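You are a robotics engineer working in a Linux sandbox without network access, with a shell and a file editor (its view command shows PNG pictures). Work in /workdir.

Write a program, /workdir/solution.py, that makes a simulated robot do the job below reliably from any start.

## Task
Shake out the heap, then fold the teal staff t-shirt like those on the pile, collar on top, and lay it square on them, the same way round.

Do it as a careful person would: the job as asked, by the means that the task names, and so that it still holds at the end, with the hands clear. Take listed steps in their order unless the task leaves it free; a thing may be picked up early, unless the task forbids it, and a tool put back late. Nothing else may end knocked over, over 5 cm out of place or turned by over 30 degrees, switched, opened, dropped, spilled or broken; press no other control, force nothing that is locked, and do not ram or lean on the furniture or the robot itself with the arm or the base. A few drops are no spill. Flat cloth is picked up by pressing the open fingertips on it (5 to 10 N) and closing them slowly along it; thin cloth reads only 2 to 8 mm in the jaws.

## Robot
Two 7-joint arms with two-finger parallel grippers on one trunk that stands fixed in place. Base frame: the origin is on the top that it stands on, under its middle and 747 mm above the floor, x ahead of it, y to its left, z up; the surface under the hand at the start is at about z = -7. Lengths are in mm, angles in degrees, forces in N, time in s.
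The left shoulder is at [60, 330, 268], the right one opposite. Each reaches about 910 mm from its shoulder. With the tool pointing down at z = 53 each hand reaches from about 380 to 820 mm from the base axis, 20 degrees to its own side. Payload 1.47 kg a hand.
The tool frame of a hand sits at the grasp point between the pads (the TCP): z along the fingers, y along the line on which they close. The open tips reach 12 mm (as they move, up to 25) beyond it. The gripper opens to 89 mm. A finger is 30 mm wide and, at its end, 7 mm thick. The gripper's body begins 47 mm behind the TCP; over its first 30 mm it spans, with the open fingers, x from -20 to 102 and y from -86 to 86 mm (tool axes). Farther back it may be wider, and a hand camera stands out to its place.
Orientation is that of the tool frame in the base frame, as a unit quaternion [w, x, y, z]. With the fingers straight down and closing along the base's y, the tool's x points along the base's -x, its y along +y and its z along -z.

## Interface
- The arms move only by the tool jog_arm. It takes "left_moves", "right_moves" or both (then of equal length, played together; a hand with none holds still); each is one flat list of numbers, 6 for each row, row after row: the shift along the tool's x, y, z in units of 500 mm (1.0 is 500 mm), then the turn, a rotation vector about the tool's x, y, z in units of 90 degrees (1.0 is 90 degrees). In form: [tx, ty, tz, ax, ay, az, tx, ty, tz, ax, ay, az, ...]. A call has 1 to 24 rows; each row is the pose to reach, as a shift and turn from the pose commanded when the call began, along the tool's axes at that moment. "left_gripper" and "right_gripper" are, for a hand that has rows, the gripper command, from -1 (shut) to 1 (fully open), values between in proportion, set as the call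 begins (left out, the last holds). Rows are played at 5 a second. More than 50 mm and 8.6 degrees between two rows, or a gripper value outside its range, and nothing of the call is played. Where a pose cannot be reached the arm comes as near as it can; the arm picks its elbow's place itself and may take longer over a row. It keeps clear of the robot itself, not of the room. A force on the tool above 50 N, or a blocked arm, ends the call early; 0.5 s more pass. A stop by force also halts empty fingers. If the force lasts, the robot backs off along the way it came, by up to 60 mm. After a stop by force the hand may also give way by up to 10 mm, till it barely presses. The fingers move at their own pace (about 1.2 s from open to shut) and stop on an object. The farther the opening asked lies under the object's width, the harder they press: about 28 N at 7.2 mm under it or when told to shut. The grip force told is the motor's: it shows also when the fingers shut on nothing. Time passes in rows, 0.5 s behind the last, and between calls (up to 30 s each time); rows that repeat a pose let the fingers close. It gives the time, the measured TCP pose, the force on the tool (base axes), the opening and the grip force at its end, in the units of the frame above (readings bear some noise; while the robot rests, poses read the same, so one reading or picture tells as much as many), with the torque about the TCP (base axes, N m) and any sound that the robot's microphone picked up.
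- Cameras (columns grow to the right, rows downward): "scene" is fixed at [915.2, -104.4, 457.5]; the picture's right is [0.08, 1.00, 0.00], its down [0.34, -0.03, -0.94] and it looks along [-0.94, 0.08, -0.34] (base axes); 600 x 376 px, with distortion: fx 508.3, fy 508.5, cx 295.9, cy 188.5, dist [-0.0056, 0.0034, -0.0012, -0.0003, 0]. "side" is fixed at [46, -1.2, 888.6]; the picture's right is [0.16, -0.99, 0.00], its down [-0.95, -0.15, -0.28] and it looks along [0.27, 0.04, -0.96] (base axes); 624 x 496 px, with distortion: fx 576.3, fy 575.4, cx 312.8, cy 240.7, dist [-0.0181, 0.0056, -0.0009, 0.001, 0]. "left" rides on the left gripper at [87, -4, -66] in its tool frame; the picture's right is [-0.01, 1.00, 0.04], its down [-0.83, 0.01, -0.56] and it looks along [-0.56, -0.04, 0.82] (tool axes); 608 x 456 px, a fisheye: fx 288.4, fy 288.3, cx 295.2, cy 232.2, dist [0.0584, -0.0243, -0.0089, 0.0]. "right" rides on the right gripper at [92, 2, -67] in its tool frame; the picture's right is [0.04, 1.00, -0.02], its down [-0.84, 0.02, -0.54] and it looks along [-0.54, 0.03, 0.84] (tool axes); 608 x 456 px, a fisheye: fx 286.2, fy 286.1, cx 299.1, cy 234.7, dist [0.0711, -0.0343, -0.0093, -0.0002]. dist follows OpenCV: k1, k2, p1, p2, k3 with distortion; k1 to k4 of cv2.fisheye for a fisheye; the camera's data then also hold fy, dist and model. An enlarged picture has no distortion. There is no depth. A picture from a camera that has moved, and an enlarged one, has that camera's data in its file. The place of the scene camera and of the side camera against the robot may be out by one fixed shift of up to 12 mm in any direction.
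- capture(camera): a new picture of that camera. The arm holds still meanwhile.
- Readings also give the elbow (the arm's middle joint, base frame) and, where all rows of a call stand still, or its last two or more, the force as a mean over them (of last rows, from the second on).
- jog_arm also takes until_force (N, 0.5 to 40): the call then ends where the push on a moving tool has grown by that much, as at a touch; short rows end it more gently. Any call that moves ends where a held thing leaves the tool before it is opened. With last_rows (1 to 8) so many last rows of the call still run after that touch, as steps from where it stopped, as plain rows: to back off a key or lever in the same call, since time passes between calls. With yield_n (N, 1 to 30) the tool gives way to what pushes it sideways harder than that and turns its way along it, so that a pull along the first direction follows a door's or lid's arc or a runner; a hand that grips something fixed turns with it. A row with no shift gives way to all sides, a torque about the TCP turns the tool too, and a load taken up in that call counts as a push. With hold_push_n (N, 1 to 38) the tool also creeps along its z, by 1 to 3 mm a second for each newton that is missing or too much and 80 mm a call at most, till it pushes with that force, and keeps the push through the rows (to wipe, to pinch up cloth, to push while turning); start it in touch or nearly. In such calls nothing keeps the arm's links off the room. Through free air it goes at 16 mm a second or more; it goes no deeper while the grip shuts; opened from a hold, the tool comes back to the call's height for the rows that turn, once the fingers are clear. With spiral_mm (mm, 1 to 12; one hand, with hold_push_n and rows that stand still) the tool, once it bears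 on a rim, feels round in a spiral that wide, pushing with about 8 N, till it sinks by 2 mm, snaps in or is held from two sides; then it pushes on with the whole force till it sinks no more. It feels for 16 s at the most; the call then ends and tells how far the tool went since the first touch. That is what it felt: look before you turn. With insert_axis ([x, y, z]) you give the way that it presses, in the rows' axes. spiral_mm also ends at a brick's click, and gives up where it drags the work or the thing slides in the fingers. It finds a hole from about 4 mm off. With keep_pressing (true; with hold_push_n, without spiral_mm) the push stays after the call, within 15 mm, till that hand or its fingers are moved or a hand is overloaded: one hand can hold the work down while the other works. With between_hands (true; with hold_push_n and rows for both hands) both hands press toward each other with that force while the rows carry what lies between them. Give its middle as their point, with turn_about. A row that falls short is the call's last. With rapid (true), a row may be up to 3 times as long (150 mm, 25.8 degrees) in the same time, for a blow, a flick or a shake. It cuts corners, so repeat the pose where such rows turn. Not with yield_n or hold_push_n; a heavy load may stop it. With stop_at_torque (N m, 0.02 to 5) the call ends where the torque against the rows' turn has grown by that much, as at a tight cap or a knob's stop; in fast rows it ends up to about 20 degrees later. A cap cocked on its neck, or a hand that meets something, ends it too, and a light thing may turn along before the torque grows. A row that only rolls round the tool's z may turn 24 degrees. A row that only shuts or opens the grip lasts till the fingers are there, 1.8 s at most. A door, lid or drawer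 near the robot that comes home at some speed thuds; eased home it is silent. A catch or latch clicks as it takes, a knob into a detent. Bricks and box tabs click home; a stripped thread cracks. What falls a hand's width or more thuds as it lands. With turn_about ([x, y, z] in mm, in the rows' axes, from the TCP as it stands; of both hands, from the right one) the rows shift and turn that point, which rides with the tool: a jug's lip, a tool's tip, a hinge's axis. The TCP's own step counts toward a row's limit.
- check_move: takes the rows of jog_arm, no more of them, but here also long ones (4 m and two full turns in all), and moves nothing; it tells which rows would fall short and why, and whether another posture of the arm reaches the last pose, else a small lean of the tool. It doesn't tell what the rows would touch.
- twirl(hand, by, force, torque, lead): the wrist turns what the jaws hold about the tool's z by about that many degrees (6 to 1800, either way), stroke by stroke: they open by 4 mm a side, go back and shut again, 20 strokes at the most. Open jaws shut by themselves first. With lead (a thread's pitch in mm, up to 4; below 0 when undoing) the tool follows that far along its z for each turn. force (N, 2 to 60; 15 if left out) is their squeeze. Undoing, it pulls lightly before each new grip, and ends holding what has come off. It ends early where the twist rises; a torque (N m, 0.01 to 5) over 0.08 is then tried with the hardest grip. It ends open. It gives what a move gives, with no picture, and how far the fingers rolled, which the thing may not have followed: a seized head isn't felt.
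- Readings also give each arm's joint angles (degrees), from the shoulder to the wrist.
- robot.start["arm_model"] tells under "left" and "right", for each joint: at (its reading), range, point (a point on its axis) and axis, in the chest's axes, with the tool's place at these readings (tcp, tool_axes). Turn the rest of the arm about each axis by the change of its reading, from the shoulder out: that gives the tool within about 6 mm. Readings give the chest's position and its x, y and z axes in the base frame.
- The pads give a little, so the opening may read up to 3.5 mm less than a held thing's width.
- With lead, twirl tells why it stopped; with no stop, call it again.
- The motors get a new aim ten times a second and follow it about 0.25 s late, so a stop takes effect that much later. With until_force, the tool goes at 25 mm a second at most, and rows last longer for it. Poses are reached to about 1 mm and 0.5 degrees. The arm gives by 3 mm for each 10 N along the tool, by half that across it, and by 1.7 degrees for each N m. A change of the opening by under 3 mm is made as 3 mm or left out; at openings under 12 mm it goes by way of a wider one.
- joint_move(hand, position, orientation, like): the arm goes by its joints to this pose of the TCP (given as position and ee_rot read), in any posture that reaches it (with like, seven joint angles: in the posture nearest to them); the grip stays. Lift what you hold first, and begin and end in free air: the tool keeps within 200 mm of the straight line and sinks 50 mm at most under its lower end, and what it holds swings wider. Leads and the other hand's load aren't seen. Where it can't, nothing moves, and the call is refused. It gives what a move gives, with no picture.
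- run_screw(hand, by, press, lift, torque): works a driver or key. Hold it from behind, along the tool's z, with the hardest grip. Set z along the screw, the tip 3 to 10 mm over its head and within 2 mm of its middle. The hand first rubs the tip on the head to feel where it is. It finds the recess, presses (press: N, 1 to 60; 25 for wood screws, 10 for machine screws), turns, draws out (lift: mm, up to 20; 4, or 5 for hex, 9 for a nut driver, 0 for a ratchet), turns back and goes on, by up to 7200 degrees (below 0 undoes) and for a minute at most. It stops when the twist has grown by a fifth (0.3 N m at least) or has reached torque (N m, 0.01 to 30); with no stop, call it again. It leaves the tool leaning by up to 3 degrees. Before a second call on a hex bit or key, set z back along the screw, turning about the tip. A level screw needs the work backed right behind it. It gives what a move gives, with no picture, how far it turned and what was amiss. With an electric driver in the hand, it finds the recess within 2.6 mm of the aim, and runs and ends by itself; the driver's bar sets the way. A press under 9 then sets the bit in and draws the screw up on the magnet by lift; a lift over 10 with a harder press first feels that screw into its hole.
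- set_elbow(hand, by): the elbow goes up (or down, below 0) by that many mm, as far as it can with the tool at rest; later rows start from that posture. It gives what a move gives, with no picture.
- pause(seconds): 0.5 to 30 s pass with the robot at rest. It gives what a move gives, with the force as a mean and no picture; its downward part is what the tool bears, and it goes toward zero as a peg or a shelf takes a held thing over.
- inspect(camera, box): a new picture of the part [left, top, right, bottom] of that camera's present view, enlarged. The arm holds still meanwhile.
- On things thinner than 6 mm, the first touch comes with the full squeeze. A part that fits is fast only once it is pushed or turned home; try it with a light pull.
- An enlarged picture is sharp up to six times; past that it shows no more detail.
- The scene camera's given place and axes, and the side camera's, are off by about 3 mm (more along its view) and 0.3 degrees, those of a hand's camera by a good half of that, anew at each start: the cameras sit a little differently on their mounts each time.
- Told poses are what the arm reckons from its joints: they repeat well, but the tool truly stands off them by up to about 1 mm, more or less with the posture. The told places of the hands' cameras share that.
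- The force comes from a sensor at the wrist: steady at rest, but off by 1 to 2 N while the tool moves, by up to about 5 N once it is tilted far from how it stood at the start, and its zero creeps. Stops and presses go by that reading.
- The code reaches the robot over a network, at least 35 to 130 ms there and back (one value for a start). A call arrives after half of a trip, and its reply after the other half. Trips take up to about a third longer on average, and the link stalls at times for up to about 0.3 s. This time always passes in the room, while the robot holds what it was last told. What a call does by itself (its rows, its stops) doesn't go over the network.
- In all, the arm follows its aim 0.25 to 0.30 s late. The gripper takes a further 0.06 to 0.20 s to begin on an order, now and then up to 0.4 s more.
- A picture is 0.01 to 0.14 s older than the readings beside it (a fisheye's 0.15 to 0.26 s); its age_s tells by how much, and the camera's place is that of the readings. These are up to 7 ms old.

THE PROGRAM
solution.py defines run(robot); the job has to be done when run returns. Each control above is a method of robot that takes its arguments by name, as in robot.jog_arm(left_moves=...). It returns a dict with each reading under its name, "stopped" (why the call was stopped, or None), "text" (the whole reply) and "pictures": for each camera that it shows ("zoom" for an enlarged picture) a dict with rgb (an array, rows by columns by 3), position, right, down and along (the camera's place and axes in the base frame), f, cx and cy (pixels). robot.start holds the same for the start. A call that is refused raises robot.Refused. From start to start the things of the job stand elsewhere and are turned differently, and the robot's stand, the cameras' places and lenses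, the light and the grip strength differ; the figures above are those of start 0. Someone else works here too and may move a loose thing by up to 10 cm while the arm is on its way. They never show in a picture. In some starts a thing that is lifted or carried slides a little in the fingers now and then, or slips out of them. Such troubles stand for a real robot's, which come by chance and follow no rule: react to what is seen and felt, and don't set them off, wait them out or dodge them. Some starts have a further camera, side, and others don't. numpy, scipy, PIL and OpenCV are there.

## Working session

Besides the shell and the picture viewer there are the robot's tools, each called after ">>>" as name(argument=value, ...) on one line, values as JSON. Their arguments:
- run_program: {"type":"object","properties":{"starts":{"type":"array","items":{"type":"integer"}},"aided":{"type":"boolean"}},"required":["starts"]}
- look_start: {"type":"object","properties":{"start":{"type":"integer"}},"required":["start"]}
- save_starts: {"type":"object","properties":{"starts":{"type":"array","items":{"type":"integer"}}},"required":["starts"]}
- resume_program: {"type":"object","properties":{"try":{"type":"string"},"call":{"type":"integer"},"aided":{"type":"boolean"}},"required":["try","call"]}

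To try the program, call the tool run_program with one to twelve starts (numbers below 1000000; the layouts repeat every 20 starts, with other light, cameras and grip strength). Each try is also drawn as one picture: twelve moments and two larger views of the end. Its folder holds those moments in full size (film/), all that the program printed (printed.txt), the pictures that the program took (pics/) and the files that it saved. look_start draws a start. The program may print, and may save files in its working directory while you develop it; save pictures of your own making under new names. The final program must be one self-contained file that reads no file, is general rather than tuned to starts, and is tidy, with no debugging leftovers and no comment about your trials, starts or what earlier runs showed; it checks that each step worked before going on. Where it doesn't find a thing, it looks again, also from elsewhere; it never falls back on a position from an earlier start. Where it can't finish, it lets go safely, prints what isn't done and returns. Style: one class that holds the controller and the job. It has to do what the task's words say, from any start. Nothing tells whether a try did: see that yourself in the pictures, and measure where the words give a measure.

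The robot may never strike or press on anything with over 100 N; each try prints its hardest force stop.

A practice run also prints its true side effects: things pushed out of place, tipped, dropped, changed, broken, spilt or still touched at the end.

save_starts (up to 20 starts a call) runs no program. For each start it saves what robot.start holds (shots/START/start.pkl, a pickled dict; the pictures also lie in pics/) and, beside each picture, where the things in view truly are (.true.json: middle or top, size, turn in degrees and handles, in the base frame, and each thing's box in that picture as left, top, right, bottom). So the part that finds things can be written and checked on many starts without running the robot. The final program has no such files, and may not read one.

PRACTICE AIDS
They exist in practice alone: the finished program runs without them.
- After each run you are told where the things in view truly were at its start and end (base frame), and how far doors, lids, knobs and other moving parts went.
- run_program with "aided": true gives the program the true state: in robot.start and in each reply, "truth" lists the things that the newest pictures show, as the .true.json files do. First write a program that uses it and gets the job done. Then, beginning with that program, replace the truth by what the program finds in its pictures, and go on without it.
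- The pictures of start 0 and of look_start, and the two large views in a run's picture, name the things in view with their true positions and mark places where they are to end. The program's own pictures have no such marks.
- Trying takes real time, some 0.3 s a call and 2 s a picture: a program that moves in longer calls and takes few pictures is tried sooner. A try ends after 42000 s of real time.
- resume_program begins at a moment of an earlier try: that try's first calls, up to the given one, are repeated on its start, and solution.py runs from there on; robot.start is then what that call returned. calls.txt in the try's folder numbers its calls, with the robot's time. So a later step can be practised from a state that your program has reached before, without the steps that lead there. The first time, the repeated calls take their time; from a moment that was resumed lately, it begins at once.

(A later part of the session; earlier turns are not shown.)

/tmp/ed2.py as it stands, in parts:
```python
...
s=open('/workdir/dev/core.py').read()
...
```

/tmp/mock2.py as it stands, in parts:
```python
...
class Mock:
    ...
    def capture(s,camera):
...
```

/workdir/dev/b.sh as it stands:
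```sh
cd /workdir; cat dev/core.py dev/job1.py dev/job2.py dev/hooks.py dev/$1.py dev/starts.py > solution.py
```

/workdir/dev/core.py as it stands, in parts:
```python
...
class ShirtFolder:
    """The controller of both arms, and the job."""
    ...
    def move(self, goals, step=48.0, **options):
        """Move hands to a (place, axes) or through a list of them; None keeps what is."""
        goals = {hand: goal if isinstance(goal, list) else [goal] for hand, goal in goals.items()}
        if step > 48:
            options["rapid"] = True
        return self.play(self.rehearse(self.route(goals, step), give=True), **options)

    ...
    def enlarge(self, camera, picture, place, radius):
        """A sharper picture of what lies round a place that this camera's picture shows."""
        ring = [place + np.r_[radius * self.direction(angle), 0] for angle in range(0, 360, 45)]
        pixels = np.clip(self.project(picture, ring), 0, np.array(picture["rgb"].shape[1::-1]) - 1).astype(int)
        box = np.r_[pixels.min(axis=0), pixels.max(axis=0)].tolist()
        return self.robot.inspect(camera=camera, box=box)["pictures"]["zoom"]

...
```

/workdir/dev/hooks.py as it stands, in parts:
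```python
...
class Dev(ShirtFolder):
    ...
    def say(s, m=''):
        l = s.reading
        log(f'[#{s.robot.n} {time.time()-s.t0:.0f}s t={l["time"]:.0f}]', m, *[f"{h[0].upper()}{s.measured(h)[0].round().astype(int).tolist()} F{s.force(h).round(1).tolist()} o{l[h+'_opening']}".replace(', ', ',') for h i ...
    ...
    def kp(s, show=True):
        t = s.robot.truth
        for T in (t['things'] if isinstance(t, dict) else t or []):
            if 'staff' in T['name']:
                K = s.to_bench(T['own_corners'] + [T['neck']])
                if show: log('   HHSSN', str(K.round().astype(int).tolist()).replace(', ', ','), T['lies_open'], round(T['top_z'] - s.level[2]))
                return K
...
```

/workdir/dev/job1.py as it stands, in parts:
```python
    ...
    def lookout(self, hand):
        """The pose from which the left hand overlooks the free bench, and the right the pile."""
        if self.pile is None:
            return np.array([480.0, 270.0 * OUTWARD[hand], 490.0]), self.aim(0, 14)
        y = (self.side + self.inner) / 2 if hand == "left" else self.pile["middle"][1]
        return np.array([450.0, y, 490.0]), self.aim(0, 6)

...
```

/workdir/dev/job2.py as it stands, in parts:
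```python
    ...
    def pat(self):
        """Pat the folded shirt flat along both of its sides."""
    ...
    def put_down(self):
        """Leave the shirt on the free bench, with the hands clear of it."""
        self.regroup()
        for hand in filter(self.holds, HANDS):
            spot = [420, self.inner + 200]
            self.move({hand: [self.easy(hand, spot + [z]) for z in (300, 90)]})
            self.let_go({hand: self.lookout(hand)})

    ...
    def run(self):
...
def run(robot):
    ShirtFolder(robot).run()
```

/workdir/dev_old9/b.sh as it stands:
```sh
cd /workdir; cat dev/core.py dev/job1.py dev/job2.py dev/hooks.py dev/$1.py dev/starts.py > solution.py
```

```bash
cd /workdir; cat dev/job2.py; cat dev/starts.py; cat dev/mk5.py; cat dev/m.sh
```

```text
    # ----------------------------------------------------------------- folding

    def demand(self, fine, flaw):
        """Give the attempt up over a flaw, as long as there is time for another."""
        if not fine and self.reading["time"] < PATIENCE:
            raise Trouble(flaw)

    def halve(self, neck, angle):
        """Lay the upper half out, carry the hem over to just short of the collar, and let it go."""
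        span, ahead = self.span(), self.direction(angle)
        deeper = 0.3 * span * np.radians(angle - 2)     # the shirt turns toward the hand with the deeper hold
        short = 33 if self.facing == OUTWARD else 48    # swapped hands hold more of the hem

        def stop(back, z, slope, slack=0):
            run, rise = deeper * self.direction(slope)
            return {hand: (place - OUTWARD[hand] * np.r_[run * ahead, rise], turn)
                    for hand, (place, turn) in self.pair(neck - back * ahead, z, span - slack, angle).items()}

        for farthest in np.linspace(min(375, neck[0] - 200), neck[0] - NEAREST - 30, 5):
            way = [stop(farthest, 680 - farthest, 120), stop(min(farthest, 300), 345, 100), stop(250, 290, 80),
                   stop(150, 185, 50), stop(short, 46, 0, 14)]
            if self.feasible(self.by_hand(way), 44):
                break
        self.carry(*way, step=44)
        self.let_go({hand: self.lookout(hand) for hand in HANDS}, 25 * ahead)

    def take_crease(self, neck):
        """Pinch both ends of the halved shirt's crease; tell the shirt's length and width."""
        mask = self.search("left", lambda picture: self.find_shirt(picture, 14))
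        crease, angle = self.straight_edge(mask, neck - [200, 0], 180, np.arange(-170.0, 171, 10))
        axes = self.axes(angle - 180)
        starts = crease + np.arange(20.0, 45, 5)[:, None] * axes[0]
        left, right = (np.median((self.rim(mask, starts, angle - 90 * out) - crease) @ axes[1]) for out in (1, -1))
        if left - right < 1.4 * self.pile["width"]:
            raise Trouble("the crease doesn't show")
        ends = self.rim(mask, crease + np.array([[90, left - 32], [90, right + 32]]) @ axes, angle)
        length = (neck - ends.mean(axis=0)) @ axes[0]
        self.demand(abs(length + 10 - self.pile["length"]) < SLACK, "the shirt didn't halve to the pile's length")
        for inset in range(12, 40, 6):
            spots = {hand: (end + inset * axes[0], angle + 90 * OUTWARD[hand]) for hand, end in zip(HANDS, ends)}
            if self.feasible(self.approach(spots)):
                break
        if not self.pinch(spots, 46):
            raise Trouble("the crease wasn't caught")
        self.facing = {hand: -out for hand, out in OUTWARD.items()}
        return length, left - right

    def turn_over(self, length):
        """Lift the halved shirt and lay it front up beside the pile, collar nearest; tell where its crease is."""
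        span, axes = self.span() - 4, self.axes(SLANT)
        held = self.between_hands()
        x, shoulder = min(self.front - 45, 555), self.shoulder("right")
        end = np.array([x, min(shoulder[1] + np.sqrt(700 ** 2 - (x - shoulder[0]) ** 2), self.inner + 290)])
        end += np.array([10, -self.pile["width"] / 2]) @ axes
        start = end - axes[0] * (length + 15)
        last = {hand: (place + [0, 0, self.pile["height"] * (hand == "right")],
                       self.aim(SLANT + 90 * self.facing[hand], 20, SLANT + 180))
                for hand, (place, _) in self.pair(end, 42, span, SLANT).items()}
        self.carry(self.pair(held + [50, 0], 150, span), self.pair(held + [170, 0], length + 110, span),
                   self.pair(start, length + 100, span, SLANT), step=44)
        self.untwist()
        self.carry(self.pair(start, length + 50, span, SLANT), self.pair(end - axes[0] * 80, 140, span, SLANT),
                   last, step=36)
        self.let_go({"left": self.easy("left", [430, end[1] + 140, 490], 0), "right": self.lookout("right")}, 30 * axes[0])
        return end + axes[0] * 20

    def take_side(self, crease, width):
        """Pinch the halved shirt along its left fold; tell where, along it, and how much cloth is right of it."""
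        picture = self.capture("left")
        mask = self.find_shirt(picture, 14)
        crease, angle = self.straight_edge(mask, crease - self.direction(SLANT) * 120, SLANT, np.arange(60.0, 181, 10))
        axes = self.axes(angle)
        starts = crease + axes[1] * 120 - np.arange(20.0, 45, 5)[:, None] * axes[0]
        crease = crease + axes[1] * (np.median((self.rim(mask, starts, angle + 90) - crease) @ axes[1]) - width / 2)
        starts = crease - axes[0] * 200 + np.linspace(-40, 40, 9)[:, None] * axes[1]
        length = np.median((crease - self.rim(self.find_shirt(picture), starts, angle + 180)) @ axes[0])
        neck = self.front_collar("left", picture, np.r_[crease - axes[0] * length, 6], angle + 180)
        askew = (neck - crease) @ axes[1]
        self.demand(abs(length - self.pile["length"]) < SLACK and abs(askew) < 55,
                    "the halved shirt didn't stay square")
        self.demand(self.smooth(picture, np.r_[neck, 10], angle, 50), "the halved shirt has a pleat")
        line = self.pile["width"] / 2 - 3
        grips = {"left": min(85 - length / 2, length / 2 - 237), "right": length / 2 - 32}
        if not self.pinch({hand: (neck + np.array([length / 2 + along, line]) @ axes, angle)
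                           for hand, along in grips.items()}, 60, least=BOTH_HALVES):
            raise Trouble("the side fold wasn't caught")
        self.demand(min(map(self.opening, HANDS)) >= BOTH_HALVES, "a hand missed the lower half")
        grips["left"] += 3
        return grips, HALF_BODY + line + askew / 2

    def draping(self, grips, across, height, lean=0, farthest=-np.inf):
        """Poses that put the fingertips so far along, across and above the pile; the left may have to lag."""
        pile, lag = self.pile, max(farthest - across, 0)
        inward = lag ** 2 / (4 * (grips["right"] - grips["left"]))
        poses = {}
        for hand, along in grips.items():
            offset = np.array([along + OUTWARD[hand] * inward, across + lag * (hand == "left")])
            tip = np.r_[pile["middle"] + offset @ self.axes(pile["angle"]), pile["height"] + height]
            if hand == "left":
                offset = tip - self.shoulder(hand)
                far = np.linalg.norm(offset + [0, 0, 110])
                full = 80 + np.degrees(np.arctan2(offset[2], np.hypot(*offset[:2])))
                slope = np.interp(far, [450, 700, 900], [min(full - 30, 45), min(full - 23, 45), full])
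                turn = self.aim(pile["angle"], slope, min(pile["angle"] - 90, self.bearing(offset) - 22))
            elif lean:
                turn = self.aim(pile["angle"], lean, pile["angle"] - 90)
            else:
                turn = self.easy(hand, tip + [0, 0, TIP], pile["angle"])[1]
            poses[hand] = tip - TIP * turn[:, 2], turn
        return poses

    def drape(self, grips, cloth):
        """Lay the shirt on the pile to the right and back, so that both of its sides fold under."""
        hang, half = cloth - TIP, self.pile["width"] / 2
        flap = cloth - 2 * half - 15
        peel = {hand: self.shifted(hand, np.r_[30 * self.direction(SLANT - 90), 130]) for hand in HANDS}
        self.carry(peel, self.draping(grips, 230, 380), self.draping(grips, flap - half + 150, hang + 150), step=44)
        self.draped = True
        self.untwist()
        self.track_pile()
        course = ((flap - half, hang, 0), (-half - 5, hang - flap + 15, 0), (30 - half, hang - flap - 7, 0),
                  (half - 95, 100, 25), (half - 23, 22, 45))
        for farthest in np.arange(-half - 5, 0, 8):
            way = [self.draping(grips, *stop, farthest) for stop in course]
            if self.feasible(self.by_hand(way), 26):
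                break
        self.carry(*way, step=26)
        self.play({hand: [self.pose[hand]] * 2 for hand in HANDS}, dict.fromkeys(HANDS, 28))
        back = {hand: (place - axes[:, 2] * 70, axes) for hand, (place, axes) in self.pose.items()}
        self.move({"left": [back["left"], (back["left"][0] + [0, 100, 160], None)],
                   "right": [back["right"], self.lookout("right")]})
        self.swing_to("left", self.lookout("left"))
        self.grip(dict.fromkeys(HANDS, OPEN))

    def pat(self):
        """Pat the folded shirt flat along both of its sides."""
        pile, alongs = self.pile, [120, 45, -20, -75, -130]
        way = []
        for offset in [(along, 88) for along in alongs] + [(along, -88) for along in alongs[::-1]]:
            tip = np.r_[pile["middle"] + offset @ self.axes(pile["angle"]), pile["height"]]
            turn = self.easy("right", tip + [0, 0, TIP + 30], pile["angle"])[1]
            way += [(tip + [0, 0, above] - TIP * turn[:, 2], turn) for above in (60, 60, 6, 6, 60)]
        self.move({"right": way + [self.lookout("right")]}, grip={"right": 50})
        self.grip({"right": OPEN})

    def check_fold(self):
        """See that the shirt lies within the pile's edges, with its collar on top and in the middle."""
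        pile, picture = self.pile, self.capture("right")
        axes, top = self.axes(pile["angle"]), pile["height"] + 12
        mask = cv2.morphologyEx(self.teal(self.plan_view(picture, top)), cv2.MORPH_OPEN, self.disc(14))
        for patch in self.blobs(mask):
            if self.beyond_pile(self.outline(patch)).max() > 24:
                raise Trouble("the shirt sticks out beyond the pile")
        starts = pile["middle"] + np.linspace(-40, 40, 9)[:, None] * axes[1]
        neck = np.median(self.rim(mask, starts, pile["angle"] + 180), axis=0)
        neck = self.front_collar("right", picture, np.r_[neck, top], pile["angle"] + 180)
        if abs((neck - pile["middle"]) @ axes[1]) > 28:
            raise Trouble("the collar isn't in the middle")
        if not self.smooth(picture, np.r_[neck, top], pile["angle"], 105):
            raise Trouble("the folded shirt has a pleat")

    # ----------------------------------------------------------------- the job

    def regroup(self):
        """Bring both hands to their lookouts from wherever they are; one may keep hold of the shirt."""
        keeper = self.keeper()
        self.grip({hand: 60 for hand in HANDS if hand != keeper})
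        waiting = sorted(HANDS, key=self.holds)
        for hand in waiting * 2:
            way = {hand: [self.shifted(hand, [0, 0, 80 * (self.pose[hand][0][2] < 300)]), self.lookout(hand)]}
            if hand in waiting and self.feasible(way):
                self.move(way, step=80)
                waiting.remove(hand)
        for hand in waiting:
            place, turn = self.pose[hand]
            self.play({hand: [(place + [0, 0, rise], turn) for rise in (35, 70, 105)]})
            self.swing_to(hand, self.lookout(hand))
        self.untwist()
        self.grip({hand: OPEN for hand in HANDS if hand != keeper})

    def put_down(self):
        """Leave the shirt on the free bench, with the hands clear of it."""
        self.regroup()
        for hand in filter(self.holds, HANDS):
            spot = [420, self.inner + 200]
            self.move({hand: [self.easy(hand, spot + [z]) for z in (300, 90)]})
            self.let_go({hand: self.lookout(hand)})

    def succeeds(self, step):
        try:
            step()
        except (Trouble, self.robot.Refused) as trouble:
            print(f"Setback: {trouble}.")
            return False
        return True

    def attempt(self):
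        if self.pile is None:
            self.survey()
        else:
            self.regroup()
            if not self.draped and not self.holds("right"):
                self.track_pile()
        neck, angle = self.spread(self.pick_up())
        self.halve(neck, angle)
        length, width = self.take_crease(neck)
        self.drape(*self.take_side(self.turn_over(length), width))
        self.check_fold()

    def run(self):
        for _ in range(ATTEMPTS):
            if self.reading["time"] < PATIENCE and self.succeeds(self.attempt):
                print("The shirt lies folded on the pile.")
                return
        if not any(self.succeeds(self.put_down) for _ in range(2)):
            self.succeeds(lambda: self.grip(dict.fromkeys(HANDS, OPEN)))
        print("Not done: the shirt doesn't lie neatly folded on the pile.")


def run(robot):
    ShirtFolder(robot).run()
STARTS = [[452.7, 95.9, 273.3], [389.0, 391.3, 284.5], [335.8, 386.3, 366.5], [329.0, 421.1, 378.0], [359.5, 370.6, 344.4], [385.7, 451.2, 332.6], [340.4, 382.7, 374.0], [393.2, 367.8, 298.8], [353.7, 371.0, 359.6], [387.7, 56.4, 326.3], [325.4, 329.4, 369.8], [408.9, 502.9, 378.3], [358.2, 381.0, 330.2], [391.1, 519.7, 371.8], [370.7, 387.9, 349.6], [286.3, 437.0, 282.7], [399.1, 501.3, 304.2], [423.7, 386.4, 321.5], [384.9, 512.3, 289.9], [367.2, 137.8, 363.9]]

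class Job(Dev):
    def job(s):
        s.survey(); out = []; P = dict(s.pile, width=266, length=336)
        for dx, dy, da in ((0, 0, 0), (-12, -10, 5), (-25, 20, -5)):
            s.pile = dict(P, middle=P['middle'] + [dx, dy], angle=P['angle'] + da); s.swing_to('right', s.lookout('right')); t = s.reading['time']
            try: s.pat(); out.append((round(s.reading['time'] - t), round(s.joints('right')[2])))
            except Trouble as e: out.append(str(e))
        log(P['middle'], round(P['angle']), *out)
cd /workdir; export OMP_NUM_THREADS=1 OPENBLAS_NUM_THREADS=1; sed 's#/tmp/mock#/tmp/mock2#g' dev/mock.py > /tmp/mock2.py
python dev/mock.py $(seq 0 9) > /tmp/m1 & python /tmp/mock2.py $(seq 10 19) > /tmp/m2; wait; cat /tmp/m1 /tmp/m2
```

```bash
cd /workdir; sh dev/b.sh mk5; time sh dev/m.sh 2>&1 | tail -50; cat dev/mock.py
```

```text
0 t 101 gap (42, 25, ()) j3 21 0 | [ 358. -387.] -12 (22, -3) (22, -2) (35, -3)
1 t 111 gap (17, 20, ()) j3 26 0 | [ 364. -259.] 8 (29, -3) (31, -4) (29, -2)
2 t 88 gap (90, 24, ()) j3 20 0 | [ 358. -206.] 10 (22, -4) (22, -3) (22, -4)
3 t 122 gap (9, 22, ()) j3 27 0 | [ 358. -288.] 7 (42, -3) (29, -3) (29, -4)
4 t 110 gap (24, 20, ()) j3 25 0 | [ 344. -204.] 7 (31, -5) (29, -3) (28, -3)
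5 t 118 gap (29, 29, ()) j3 30 0 | [ 356. -216.] -5 (33, -5) (35, -4) (29, -4)
6 t 100 gap (28, 25, ()) j3 22 0 | [ 372. -206.] 5 (22, -4) (27, -4) (29, -4)
7 t 110 gap (14, 28, ()) j3 21 0 | [ 369. -179.] 0 (23, -4) (32, -6) (34, -6)
8 t 101 gap (47, 25, ()) j3 22 0 | [ 338. -201.] 5 (22, -4) (22, -3) (35, -4)
9 t 99 gap (49, 26, ()) j3 23 0 | [ 376. -460.] 10 (23, -4) (23, -5) (31, -5)
10 t 104 gap (19, 12, ()) j3 29 0 | [ 355. -207.] -5 (27, -3) (27, -2) (28, -3)
11 t 101 gap (30, 25, ()) j3 21 0 | [ 381. -229.] 3 (22, -3) (22, -2) (35, -5)
12 t 88 gap (92, 24, ()) j3 20 0 | [ 361. -213.] 8 (22, -4) (22, -3) (22, -4)
13 t 106 gap (21, 12, ()) j3 25 0 | [ 344. -189.] 3 (30, -5) (27, -3) (27, -3)
14 t 115 gap (20, 13, ()) j3 23 0 | [ 377. -228.] 0 (33, -4) (33, -4) (27, -2)
15 t 89 gap (94, 17, ()) j3 19 0 | [ 376. -209.] 2 (22, -4) (22, -3) (23, -4)
16 t 106 gap (21, 19, ()) j3 23 0 | [ 350. -220.] 24 (23, -3) (34, -5) (28, -4)
17 t 113 gap (21, 28, ()) j3 24 0 | [ 368. -235.] -3 (33, -4) (31, -3) (28, -2)
18 t 118 gap (37, 22, ()) j3 25 0 | [ 347. -244.] 4 (34, -4) (35, -3) (28, -2)
19 t 106 gap (36, 19, ()) j3 25 0 | [ 351. -296.] 5 (23, -2) (34, -4) (27, -2)
"""kinematic dry run with a flat synthetic picture: python dev/mock.py [starts]"""
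import sys,os,pickle,json,glob,runpy,numpy as np,cv2
sys.path.insert(0,'/workdir/dev')
import kin
from scipy.spatial.transform import Rotation as Rot
TAB={0:(2.4,610,384),1:(-4,612,560),2:(3,600,600),3:(-5,608,465),4:(-2,602,570),5:(0,600,595),6:(-3,590,565),7:(-2.4,606,586),8:(4,562,605),9:(1.6,602,392),10:(-3,600,535),11:(-2,600,600),12:(3,595,590),13:(-2,580,625),14:(-4,615,560),15:(2,595,595),16:(0,595,590),17:(-3,595,585),18:(0,590,575),19:(0,610,455)}
class Refused(Exception): pass
class Mock:
    Refused=Refused; mock=True
    def __init__(s,n):
        s.n=n; s.start=pickle.load(open(f'/workdir/shots/{n}/start.pkl','rb')); s.t=0
        s.q={h:np.array(s.start[h+'_joint angles']) for h in('left','right')}; s.o={'left':89,'right':89}
        s.c={h:kin.fk(h,s.q[h])[:2] for h in s.q}; s.c={h:(p,Rot.from_matrix(R).as_matrix()) for h,(p,R) in s.c.items()}
        th=[t for f in glob.glob(f'/workdir/shots/{n}/pics/*.true.json') for t in json.load(open(f))['things']]
        s.sh=[t for t in th if 'staff' in t['name']][0]; s.pile=max([t for t in th if 'folded' in t['name']],key=lambda t:t['top_z']); s.z=s.pile['top_z']-47
        s.start['truth']=[s.sh]; s.gap=(999,0); s.j3=0; s.k=0
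    def rep(s,st=None):
        r=dict(time=s.t,stopped=st,text='',truth=[s.sh])
        for h in s.q:
            p,R=s.c[h]; x,y,z,w=Rot.from_matrix(R).as_quat()
            r.update({h+'_position':list(p),h+'_ee_rot':[w,x,y,z],h+'_joint angles':list(s.q[h]),h+'_wrist_force':[0,0,0],h+'_opening':s.o[h],h+'_finger_force':28*(s.o[h]<4)})
        return r
    def balls(s,h):
        p,R,P,_=kin.fk(h,s.q[h])
        c=np.vstack([np.linspace(P[0]-[0,0,230],P[0],4),np.linspace(P[0],P[2],4),np.linspace(P[3],P[4],5),p+np.array([[0,0,-247],[0,0,-180],[0,0,-110],[95,0,-80],[0,55,-65],[0,-55,-65],[0,0,0]])@R.T])
        return c,np.array([60]*4+[75]*4+[65]*5+[50,45,60,35,30,30,20])
    def check(s):
        (a,ra),(b,rb)=s.balls('left'),s.balls('right')
        D=np.linalg.norm(a[:,None]-b,axis=2)-ra[:,None]-rb; g=D.min(); ij=tuple(map(int,np.unravel_index(D.argmin(),D.shape)))
        for c,r in((a,ra),(b,rb)):
            g=min(g,(np.linalg.norm(c[-8:,None]-c[:6],axis=2)-r[-8:,None]-r[:6]).min(),(np.hypot(c[:,0],c[:,1])-r-20).min())
        s.gap=min(s.gap,(round(g),s.k,ij if g==D.min() else ())); s.j3=max(s.j3,*[abs(q[2]) for q in s.q.values()])
    def jog_arm(s,**k):
        s.k+=1; st=None; rows={h:np.reshape(k[h+'_moves'],(-1,6)) for h in s.q if h+'_moves' in k}; c0=dict(s.c); m=3 if k.get('rapid') else 1
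        n={len(v) for v in rows.values()}; assert len(n)==1 and max(n)<=24
        for h in rows:
            if h+'_gripper' in k: assert abs(k[h+'_gripper'])<=1; s.o[h]=max(3,round((k[h+'_gripper']+1)*44.5))
        for i in range(max(n)):
            for h,v in rows.items():
                p=c0[h][0]+c0[h][1]@v[i,:3]*500; R=c0[h][1]@Rot.from_rotvec(v[i,3:]*np.pi/2).as_matrix()
                assert np.linalg.norm(p-s.c[h][0])<=50*m and Rot.from_matrix(R@s.c[h][1].T).magnitude()<=np.radians(8.6*m),'row too long'
                if 'until_force' in k and p[2]<s.z+24: p[2]=s.z+24; st='asked'
                s.c[h]=(p,R); s.q[h],e=kin.ik(h,p,R,s.q[h],30)
            s.check(); s.t+=.2
            if st: break
        s.t+=.6
        if os.environ.get('Q'): print(s.k,s.gap,*[(s.c[h][0].round().astype(int).tolist(),s.q[h].round().astype(int).tolist()) for h in s.q])
        return s.rep(st)
    def joint_move(s,hand,position,orientation,like):
        s.k+=1; w,x,y,z=orientation; s.c[hand]=(np.array(position),Rot.from_quat([x,y,z,w]).as_matrix()); s.q[hand],e=kin.ik(hand,*s.c[hand],like); assert e<2,('joint_move',position); s.t+=2.5; return s.rep()
    def pause(s,seconds): s.k+=1; s.t+=seconds+.5; return s.rep()
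    def inspect(s,camera,box): r=s.capture(camera); r['pictures']['zoom']=r['pictures'][camera]; return r
    def capture(s,camera):
        s.k+=1; p=dict(s.start['pictures'][camera])
        if camera in s.c:
            t,R=s.c[camera]; p.update(position=t+R@[88,0,-66],right=R@[0,1,0],down=R@[-.83,0,-.558],along=R@[-.558,0,.83],dist=np.zeros(4))
            v,u=np.indices((456,608)); u=(u-p['cx'])/p['f']; v=(v-p['cy'])/p['fy']; a=np.hypot(u,v)+1e-9
            d=(u*np.sin(a)/a)[...,None]*p['right']+(v*np.sin(a)/a)[...,None]*p['down']+np.cos(a)[...,None]*p['along']
            def hit(z): return (p['position']+d*((z-p['position'][2])/np.minimum(d[...,2:],-1e-3)))[...,:2]
            im=np.zeros((456,608,3),np.uint8)+np.uint8([90,80,70]); P=hit(s.z); an,f,l=TAB[s.n]; c,si=np.cos(np.radians(an)),np.sin(np.radians(an))
            im[(P@[c,si]<f)&(P@[-si,c]<l)]=170; im[np.linalg.norm(P-s.sh['centre'][:2],axis=2)<110]=(10,100,90)
            cs=cv2.minAreaRect(np.float32(s.pile['corners'])[:,:2].copy()); an=np.radians((cs[2]+45)%90-45); P=hit(s.z+45)-s.pile['centre'][:2]
            im[(abs(P@[np.cos(an),np.sin(an)])<175)&(abs(P@[-np.sin(an),np.cos(an)])<140)]=(10,100,90); p['rgb']=im
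        r=s.rep(); r['pictures']={camera:p}; return r
if __name__=='__main__':
    os.makedirs('/tmp/mock',exist_ok=True); os.chdir('/tmp/mock')
    for n in map(int,sys.argv[1:] or range(20)):
        m=Mock(n); runpy.run_path('/workdir/solution.py')['run'](m); print(n,'t',round(m.t),'gap',m.gap,'j3',round(m.j3),open('log.txt').read().count('infeasible'),'|',open('log.txt').read().strip().split('\n')[-1].split(' L[')[0][:330])
real	0m16.346s
user	0m31.251s
sys	0m1.133s
```

```bash
cd /workdir; ls runs | tail -30; nproc
```

```text
020_start133
020_start134
020_start135
020_start136
020_start137
020_start139
021_start140
021_start141
021_start143
021_start144
021_start145
021_start149
021_start150
021_start151
021_start154
021_start156
021_start158
021_start159
022_start160
022_start162
022_start166
022_start167
022_start168
022_start169
022_start172
022_start173
022_start175
022_start178
022_start189
022_start209
2
```

```bash
cd /workdir; Q=1 python dev/mock.py 3 | tail -32 | cut -c1-260 | sed 's/(\[[0-9, -]*\], \[[0-9, -]*\]) //'
```

```text
4 (240, 4, ()) ([480, -270, 490], [9, -15, 0, 93, -2, 88, 9])
5 (240, 4, ()) ([480, -270, 490], [9, -15, 0, 93, -2, 88, 9])
7 (236, 7, ()) ([424, -325, 482], [7, -20, -4, 96, -2, 98, 7])
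10 (116, 10, ()) ([312, -229, 121], [10, -24, 12, 157, 6, 54, 15])
11 (42, 11, ()) ([204, -233, 94], [18, -40, 15, 172, 13, 62, 17])
12 (13, 12, ()) ([206, -233, 79], [18, -39, 12, 175, 15, 57, 13])
13 (13, 12, ()) ([215, -377, 119], [-4, -37, -8, 166, -8, 73, -8])
14 (13, 12, ()) ([212, -411, 66], [-11, -37, -15, 176, -17, 54, -13])
15 (13, 12, ()) ([230, -411, 120], [-8, -37, -15, 165, -12, 68, -16])
16 (13, 12, ()) ([382, -403, 121], [0, -18, -13, 154, -6, 44, -11])
17 (13, 12, ()) ([424, -325, 482], [6, -20, -3, 96, -2, 98, 7])
18 (13, 12, ()) ([424, -325, 482], [6, -20, -3, 96, -2, 98, 7])
20 (13, 12, ()) ([294, -239, 120], [9, -23, 12, 156, 5, 60, 9])
21 (13, 12, ()) ([190, -258, 119], [12, -38, 1, 168, 11, 75, -8])
22 (9, 22, ()) ([203, -394, 118], [-8, -37, -11, 166, -10, 74, -19])
23 (9, 22, ()) ([315, -417, 94], [-4, -19, -16, 158, -7, 50, -21])
24 (9, 22, ()) ([437, -366, 302], [4, -22, -8, 127, -3, 72, -4])
25 (9, 22, ()) ([423, -335, 482], [4, -20, -3, 96, -2, 98, 6])
26 (9, 22, ()) ([423, -335, 482], [4, -20, -3, 96, -2, 98, 6])
28 (9, 22, ()) ([297, -204, 121], [14, -24, 14, 157, 6, 56, 25])
29 (9, 22, ()) ([184, -238, 119], [19, -39, 16, 167, 10, 74, 28])
30 (9, 22, ()) ([187, -374, 103], [-1, -38, -3, 170, -11, 73, 10])
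31 (9, 22, ()) ([293, -384, 93], [2, -18, -15, 158, -5, 58, -6])
32 (9, 22, ()) ([426, -326, 392], [9, -24, -6, 114, -3, 86, 8])
33 (9, 22, ()) ([426, -305, 482], [10, -19, -4, 95, -2, 98, 11])
34 (9, 22, ()) ([426, -305, 482], [10, -19, -4, 95, -2, 98, 11])
3 t 122 gap (9, 22, ()) j3 27 0 | [ 358. -288.] 7 (42, -3) (29, -3) (29, -4)
```

```bash
cd /workdir; cat dev/ends.py; cat dev/off.py; cat dev/fin.py; cat dev/finals.py; python dev/ends.py 022 3 620 160 162 166 167 168 172
```

```text
"""large end views: python dev/ends.py RUN cols width starts"""
import cv2,sys,numpy as np
run,cols,w=sys.argv[1],int(sys.argv[2]),int(sys.argv[3]); ims=[]
for n in sys.argv[4:]:
    im=cv2.imread(f'/workdir/runs/{run}_start{n}/film.png'); H,W=im.shape[:2]; im=im[int(H*.6):]
    im=cv2.resize(im,(w,im.shape[0]*w//W),interpolation=cv2.INTER_AREA); cv2.putText(im,n,(3,28),0,.6,(0,255,255),2); ims.append(im)
print(H,W)
while len(ims)%cols: ims.append(ims[0]*0)
cv2.imwrite('/workdir/v/a.jpg',np.vstack([np.hstack(ims[i:i+cols]) for i in range(0,len(ims),cols)]))
"""offline use of the class: S=get(); S,p,K=pk(path)"""
import sys,os,pickle,runpy,glob,numpy as np,cv2,json
sys.path.insert(0,'/workdir/dev')
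os.makedirs('/tmp/mock',exist_ok=True); _d=os.getcwd(); os.chdir('/tmp/mock'); G={}; exec(compile(open('/workdir/solution.py').read(),'/workdir/solution.py','exec'),G); os.chdir(_d)
np.set_printoptions(precision=1,suppress=True,linewidth=200)
class R: 
    Refused=Exception
    start=pickle.load(open('/workdir/shots/0/start.pkl','rb'))
def get(): return G['ShirtFolder'](R)
def load(path):
    p={k:np.array(v) if isinstance(v,list) else v for k,v in json.load(open(path[:-4]+'.json')).items()}; p['rgb']=cv2.imread(path)[...,::-1].copy(); return p
def pk(path):
    d=pickle.load(open(path,'rb')); S=get(); S.__dict__.update(d['state']); p=d['pic']; p['rgb']=cv2.imdecode(p['rgb'],1); return S,p,d['K']
def cell(P): return tuple(int(round(v)) for v in ((np.array(P)[:2]-G['MAP_ORIGIN'])/G['CELL'])[::-1])
def bright(im,g=.7): return (255*(im/255.)**g).astype(np.uint8)
def crop(S,im,K=None,title='',y0=None,w=880):
    y1=S.side+40 if y0 is None else y0+w; c1=min(800,cell([0,y1])[0]); o=im[50:345,c1-w//2:c1][::-1,::-1].copy()
    if K is not None:
        for k,n in zip(K,'HhSsN'):
            c=cell(k); cv2.circle(o,(c1-1-c[0],344-c[1]),1,(255,0,0),-1); cv2.putText(o,n,(c1-c[0]+2,344-c[1]),0,.35,(255,255,0))
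    cv2.putText(o,title,(2,11),0,.4,(255,255,255)); return o
def sheet(ims,cols,k=1):
    ims=list(ims)
    while len(ims)%cols: ims.append(ims[0]*0)
    o=np.vstack([np.hstack(ims[i:i+cols]) for i in range(0,len(ims),cols)])[...,::-1]
    cv2.imwrite('/workdir/v/a.jpg',cv2.resize(o,None,fx=k,fy=k,interpolation=cv2.INTER_AREA if k<1 else cv2.INTER_CUBIC))
"""finished packages over the pile's outline: python dev/fin.py cols pkl..."""
from off import *
ims=[]
for f in sys.argv[2:]:
    S,p,K=pk(f); P=S.pile; ax=S.axes(P['angle'])
    u,v=np.meshgrid(np.arange(215,-215,-1.),np.arange(190,-190,-1.),indexing='ij'); X=P['middle']+np.dstack([u,v])@ax
    im=S.sample(p,np.dstack([X,u*0+float(os.environ.get('H',58))])); m=S.teal(im); im=bright(im)
    _,p0,_=pk(sorted(glob.glob(os.environ.get('D',os.path.dirname(f))+'/p*_right.pkl'))[0]); m0=S.teal(S.sample(p0,np.dstack([X,u*0+38])))
    cv2.drawContours(im,cv2.findContours(m0,0,1)[0],-1,(255,0,0),1)
    def ext(m): r=np.nonzero(m[:,110:270].mean(1)>.5)[0]; return [215-r[0],215-r[-1]]+[190-np.nonzero(m[k])[0][j] for j in(0,-1) for k in(95,215,335)]
    n=(K[4,:2]-P['middle'])@ax.T if K is not None else np.zeros(2); cv2.circle(im,(int(190-n[1]),int(215-n[0])),2,(255,255,0),-1)
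    print(f[-28:],'L,W',round(P['length']),round(P['width']),'far,near,left(f,m,n),right(f,m,n): pile',np.array(ext(m0)),'diff',np.array(ext(m))-ext(m0),'N',n.round())
    cv2.putText(im,f[-28:-4],(2,12),0,.45,(255,0,0)); ims.append(im)
sheet(ims,int(sys.argv[1]),float(os.environ.get('K',1)))
"""paths of the final zooms: python dev/finals.py RUN..."""
import sys,glob,re,os
for run in sys.argv[1:]:
    for d in sorted(glob.glob(f'/workdir/runs/{run}_start*')):
        for l in open(d+'/log.txt'):
            m=re.match(r'\[#(\d+) .*?\] DRAPED',l)
            if m:
                f=f'{d}/p{int(m[1])+2:03d}_zoom.pkl'
                if os.path.exists(f): print(f)
1000 1280
```

View /workdir/v/a.jpg

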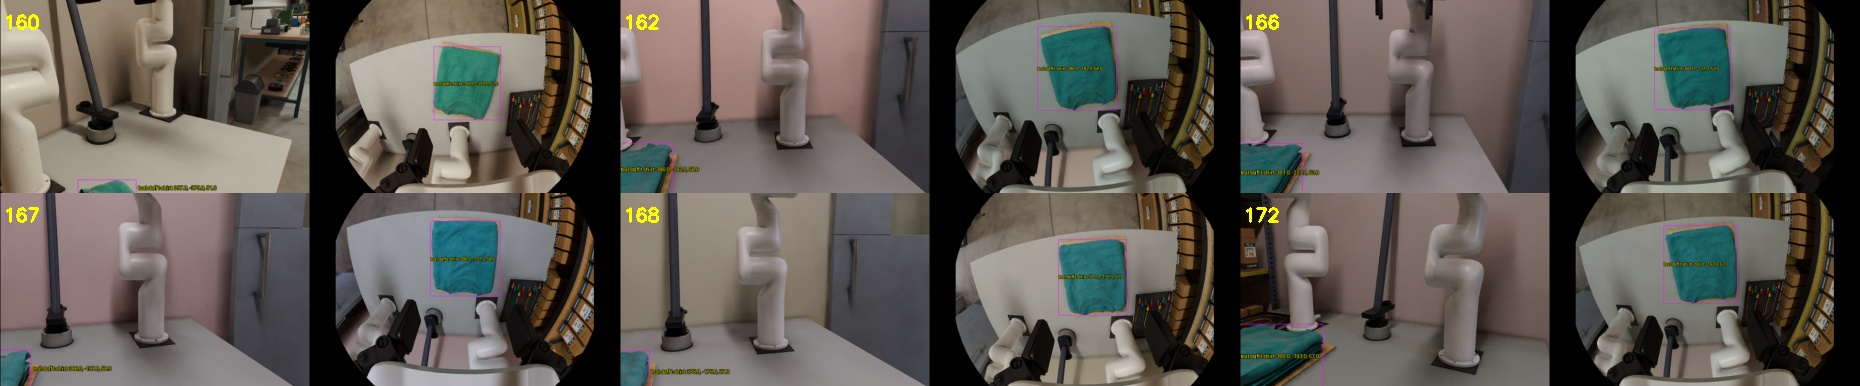

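```bash
cd /workdir; ls dev; cat > dev/pt.py <<'EOF'
class Job(Dev):
    def height(s, m):
        place, turn = s.lookout('right')
        s.move({'right': (place + [0, 130, -60], turn)}); s.enlarge('right', s.capture('right'), np.r_[s.pile['middle'], 60], 240)
        s.move({'right': (place + [0, 0, -60], turn)}); s.enlarge('right', s.capture('right'), np.r_[s.pile['middle'], 60], 240)
        s.kp(); t = s.robot.truth
        for T in (t['things'] if isinstance(t, dict) else t or []):
            if 'staff' in T['name']: s.say(f'HEIGHT {m} top {T["top_z"] - s.level[2]:.0f} mid {T["centre"][2] - s.level[2]:.1f} size {T.get("size")}')
    def check_fold(s):
        super().check_fold()
        try:
            s.height('before'); s.pat(); s.height('after'); s.move({'right': s.lookout('right')})
            s.say('PATTED x'); s.enlarge('right', s.capture('right'), np.r_[s.pile['middle'], 60], 260)
            ShirtFolder.check_fold(s); s.say('STILLOK x')
        except Trouble as e: s.say(f'PATTROUBLE {e}')
    def job(s):
        try: s.run()
        except TimeoutError:
            s.say('TIMEOUT x'); s.put_down(); s.say('PUTDOWN x')
    def take_from_pile(s):
        r = super().take_from_pile(); s.say(f'FROMPILE {r}'); return r
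LIMIT = 310


EOF
cat > dev/mk6.py <<'EOF'
EOF
sed 's/def job(s):/def job(s):\n        s.survey(); s.height("a"); s.pat(); s.height("b"); return/' dev/pt.py > dev/mk6.py
sh dev/b.sh mk6; sh dev/m.sh | cut -c1-200; sh dev/b.sh mk; sh dev/m.sh | cut -c1-200; sh dev/b.sh pt; cat dev/s.sh
```

```text
b.sh
base.py
cam.py
core.py
drawn.py
e1.py
e10.py
e11.py
e2.py
e3.py
e4.py
e5.py
e6.py
e7.py
e8.py
e9.py
ends.py
ext.py
fin.py
finals.py
full.py
hemtest.py
hooks.py
ht.py
job1.py
job2.py
kin.py
laydata.py
lays.py
m.sh
mk.py
mk2.py
mk3.py
mk4.py
mk5.py
mock.py
mont.py
near.py
off.py
pv.py
raw.py
s.sh
sm.py
starts.py
sub.py
tl.py
wall.py
why.py
0 t 41 gap (96, 17, ()) j3 29 0 | [#25 1s t=41] HEIGHT b top 120 mid 39.0 size None
1 t 48 gap (35, 17, ()) j3 20 0 | [#27 1s t=48] HEIGHT b top 130 mid 40.0 size None
2 t 40 gap (94, 16, ()) j3 26 0 | [#25 1s t=40] HEIGHT b top 145 mid 44.0 size None
3 t 61 gap (13, 17, ()) j3 25 0 | [#29 2s t=61] HEIGHT b top 123 mid 40.0 size None
4 t 50 gap (26, 17, ()) j3 29 0 | [#27 1s t=50] HEIGHT b top 145 mid 44.0 size None
5 t 50 gap (43, 18, ()) j3 27 0 | [#27 1s t=50] HEIGHT b top 123 mid 38.0 size None
6 t 41 gap (67, 17, ()) j3 25 0 | [#25 1s t=41] HEIGHT b top 145 mid 44.0 size None
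7 t 41 gap (97, 17, ()) j3 28 0 | [#25 1s t=41] HEIGHT b top 145 mid 44.0 size None
8 t 40 gap (96, 16, ()) j3 29 0 | [#25 1s t=40] HEIGHT b top 144 mid 44.0 size None
9 t 41 gap (96, 16, ()) j3 42 0 | [#25 1s t=41] HEIGHT b top 144 mid 44.0 size None
10 t 46 gap (19, 17, ()) j3 28 0 | [#26 1s t=46] HEIGHT b top 123 mid 40.0 size None
11 t 40 gap (93, 17, ()) j3 22 0 | [#25 1s t=40] HEIGHT b top 145 mid 44.0 size None
12 t 40 gap (94, 16, ()) j3 25 0 | [#25 1s t=40] HEIGHT b top 145 mid 44.0 size None
13 t 48 gap (23, 17, ()) j3 31 0 | [#27 1s t=48] HEIGHT b top 161 mid 43.0 size None
14 t 52 gap (20, 18, ()) j3 23 0 | [#27 1s t=52] HEIGHT b top 129 mid 40.0 size None
15 t 40 gap (100, 16, ()) j3 24 0 | [#25 1s t=40] HEIGHT b top 145 mid 45.0 size None
16 t 41 gap (85, 16, ()) j3 22 0 | [#25 1s t=41] HEIGHT b top 148 mid 41.0 size None
17 t 51 gap (27, 18, ()) j3 24 0 | [#27 1s t=51] HEIGHT b top 145 mid 44.0 size None
18 t 53 gap (37, 18, ()) j3 24 0 | [#28 1s t=53] HEIGHT b top 145 mid 44.0 size None
19 t 41 gap (91, 16, ()) j3 21 0 | [#25 1s t=41] HEIGHT b top 144 mid 44.0 size None
0 t 253 gap (18, 121, (17, 10)) j3 55 0 | [#126 5s t=253] DONE
1 t 243 gap (13, 119, (17, 10)) j3 72 0 | [#124 5s t=243] DONE
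2 t 251 gap (12, 122, (17, 10)) j3 53 0 | [#127 5s t=251] DONE
3 t 247 gap (9, 100, ()) j3 71 0 | [#123 5s t=247] DONE
4 t 245 gap (15, 105, ()) j3 57 0 | [#124 5s t=245] DONE
5 t 241 gap (15, 105, ()) j3 90 0 | [#123 5s t=241] DONE
6 t 242 gap (14, 104, ()) j3 60 0 | [#122 5s t=242] DONE
7 t 244 gap (15, 108, ()) j3 57 0 | [#124 5s t=244] DONE
8 t 243 gap (9, 88, (13, 12)) j3 83 0 | [#121 5s t=243] DONE
9 t 255 gap (11, 41, (13, 12)) j3 62 9 | [#127 6s t=255] DONE
10 t 243 gap (15, 102, ()) j3 62 0 | [#123 5s t=243] DONE
11 t 249 gap (14, 120, (17, 10)) j3 58 0 | [#125 5s t=249] DONE
12 t 256 gap (13, 124, (17, 10)) j3 57 0 | [#129 5s t=256] DONE
13 t 247 gap (13, 105, ()) j3 88 0 | [#125 5s t=247] DONE
14 t 241 gap (16, 104, ()) j3 73 0 | [#122 5s t=241] DONE
15 t 249 gap (13, 108, ()) j3 58 0 | [#126 5s t=249] DONE
16 t 244 gap (10, 119, (13, 11)) j3 74 0 | [#123 5s t=244] DONE
17 t 237 gap (14, 100, ()) j3 62 0 | [#118 5s t=237] DONE
18 t 249 gap (12, 105, ()) j3 61 0 | [#125 5s t=249] DONE
19 t 249 gap (1, 102, ()) j3 57 0 | [#125 5s t=249] DONE
python /workdir/dev/sm.py "$@" | sed 's/PILEMOVED[^p]*//; s/#[0-9]* DRAWN 55 /D/g; s/#[0-9]* DRAWN/D/g; s/LAID False//g; s/#[0-9]* stretched/\n S/g; s/#[0-9]* hang/hang/g; s/TimeoutE.*//; s/DONE L.*/DONE/; s/#[0-9]* SMOOTH/SM/g' | cut -c1-520
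```

```bash
cd /workdir; mkdir -p dev_old10 && cp dev/*.py dev/*.sh dev_old10/; tail -30 solution.py | head -24
```

```text
LIMIT = 1e9
def run(robot):
    s = Job(robot)
    try: s.job()
    except Exception as e: log([(f.name, f.lineno) for f in traceback.extract_tb(e.__traceback__)]); s.say(repr(e))
class Job(Dev):
    def height(s, m):
        place, turn = s.lookout('right')
        s.move({'right': (place + [0, 130, -60], turn)}); s.enlarge('right', s.capture('right'), np.r_[s.pile['middle'], 60], 240)
        s.move({'right': (place + [0, 0, -60], turn)}); s.enlarge('right', s.capture('right'), np.r_[s.pile['middle'], 60], 240)
        s.kp(); t = s.robot.truth
        for T in (t['things'] if isinstance(t, dict) else t or []):
            if 'staff' in T['name']: s.say(f'HEIGHT {m} top {T["top_z"] - s.level[2]:.0f} mid {T["centre"][2] - s.level[2]:.1f} size {T.get("size")}')
    def check_fold(s):
        super().check_fold()
        try:
            s.height('before'); s.pat(); s.height('after'); s.move({'right': s.lookout('right')})
            s.say('PATTED x'); s.enlarge('right', s.capture('right'), np.r_[s.pile['middle'], 60], 260)
            ShirtFolder.check_fold(s); s.say('STILLOK x')
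        except Trouble as e: s.say(f'PATTROUBLE {e}')
    def job(s):
        try: s.run()
        except TimeoutError:
            s.say('TIMEOUT x'); s.put_down(); s.say('PUTDOWN x')
```

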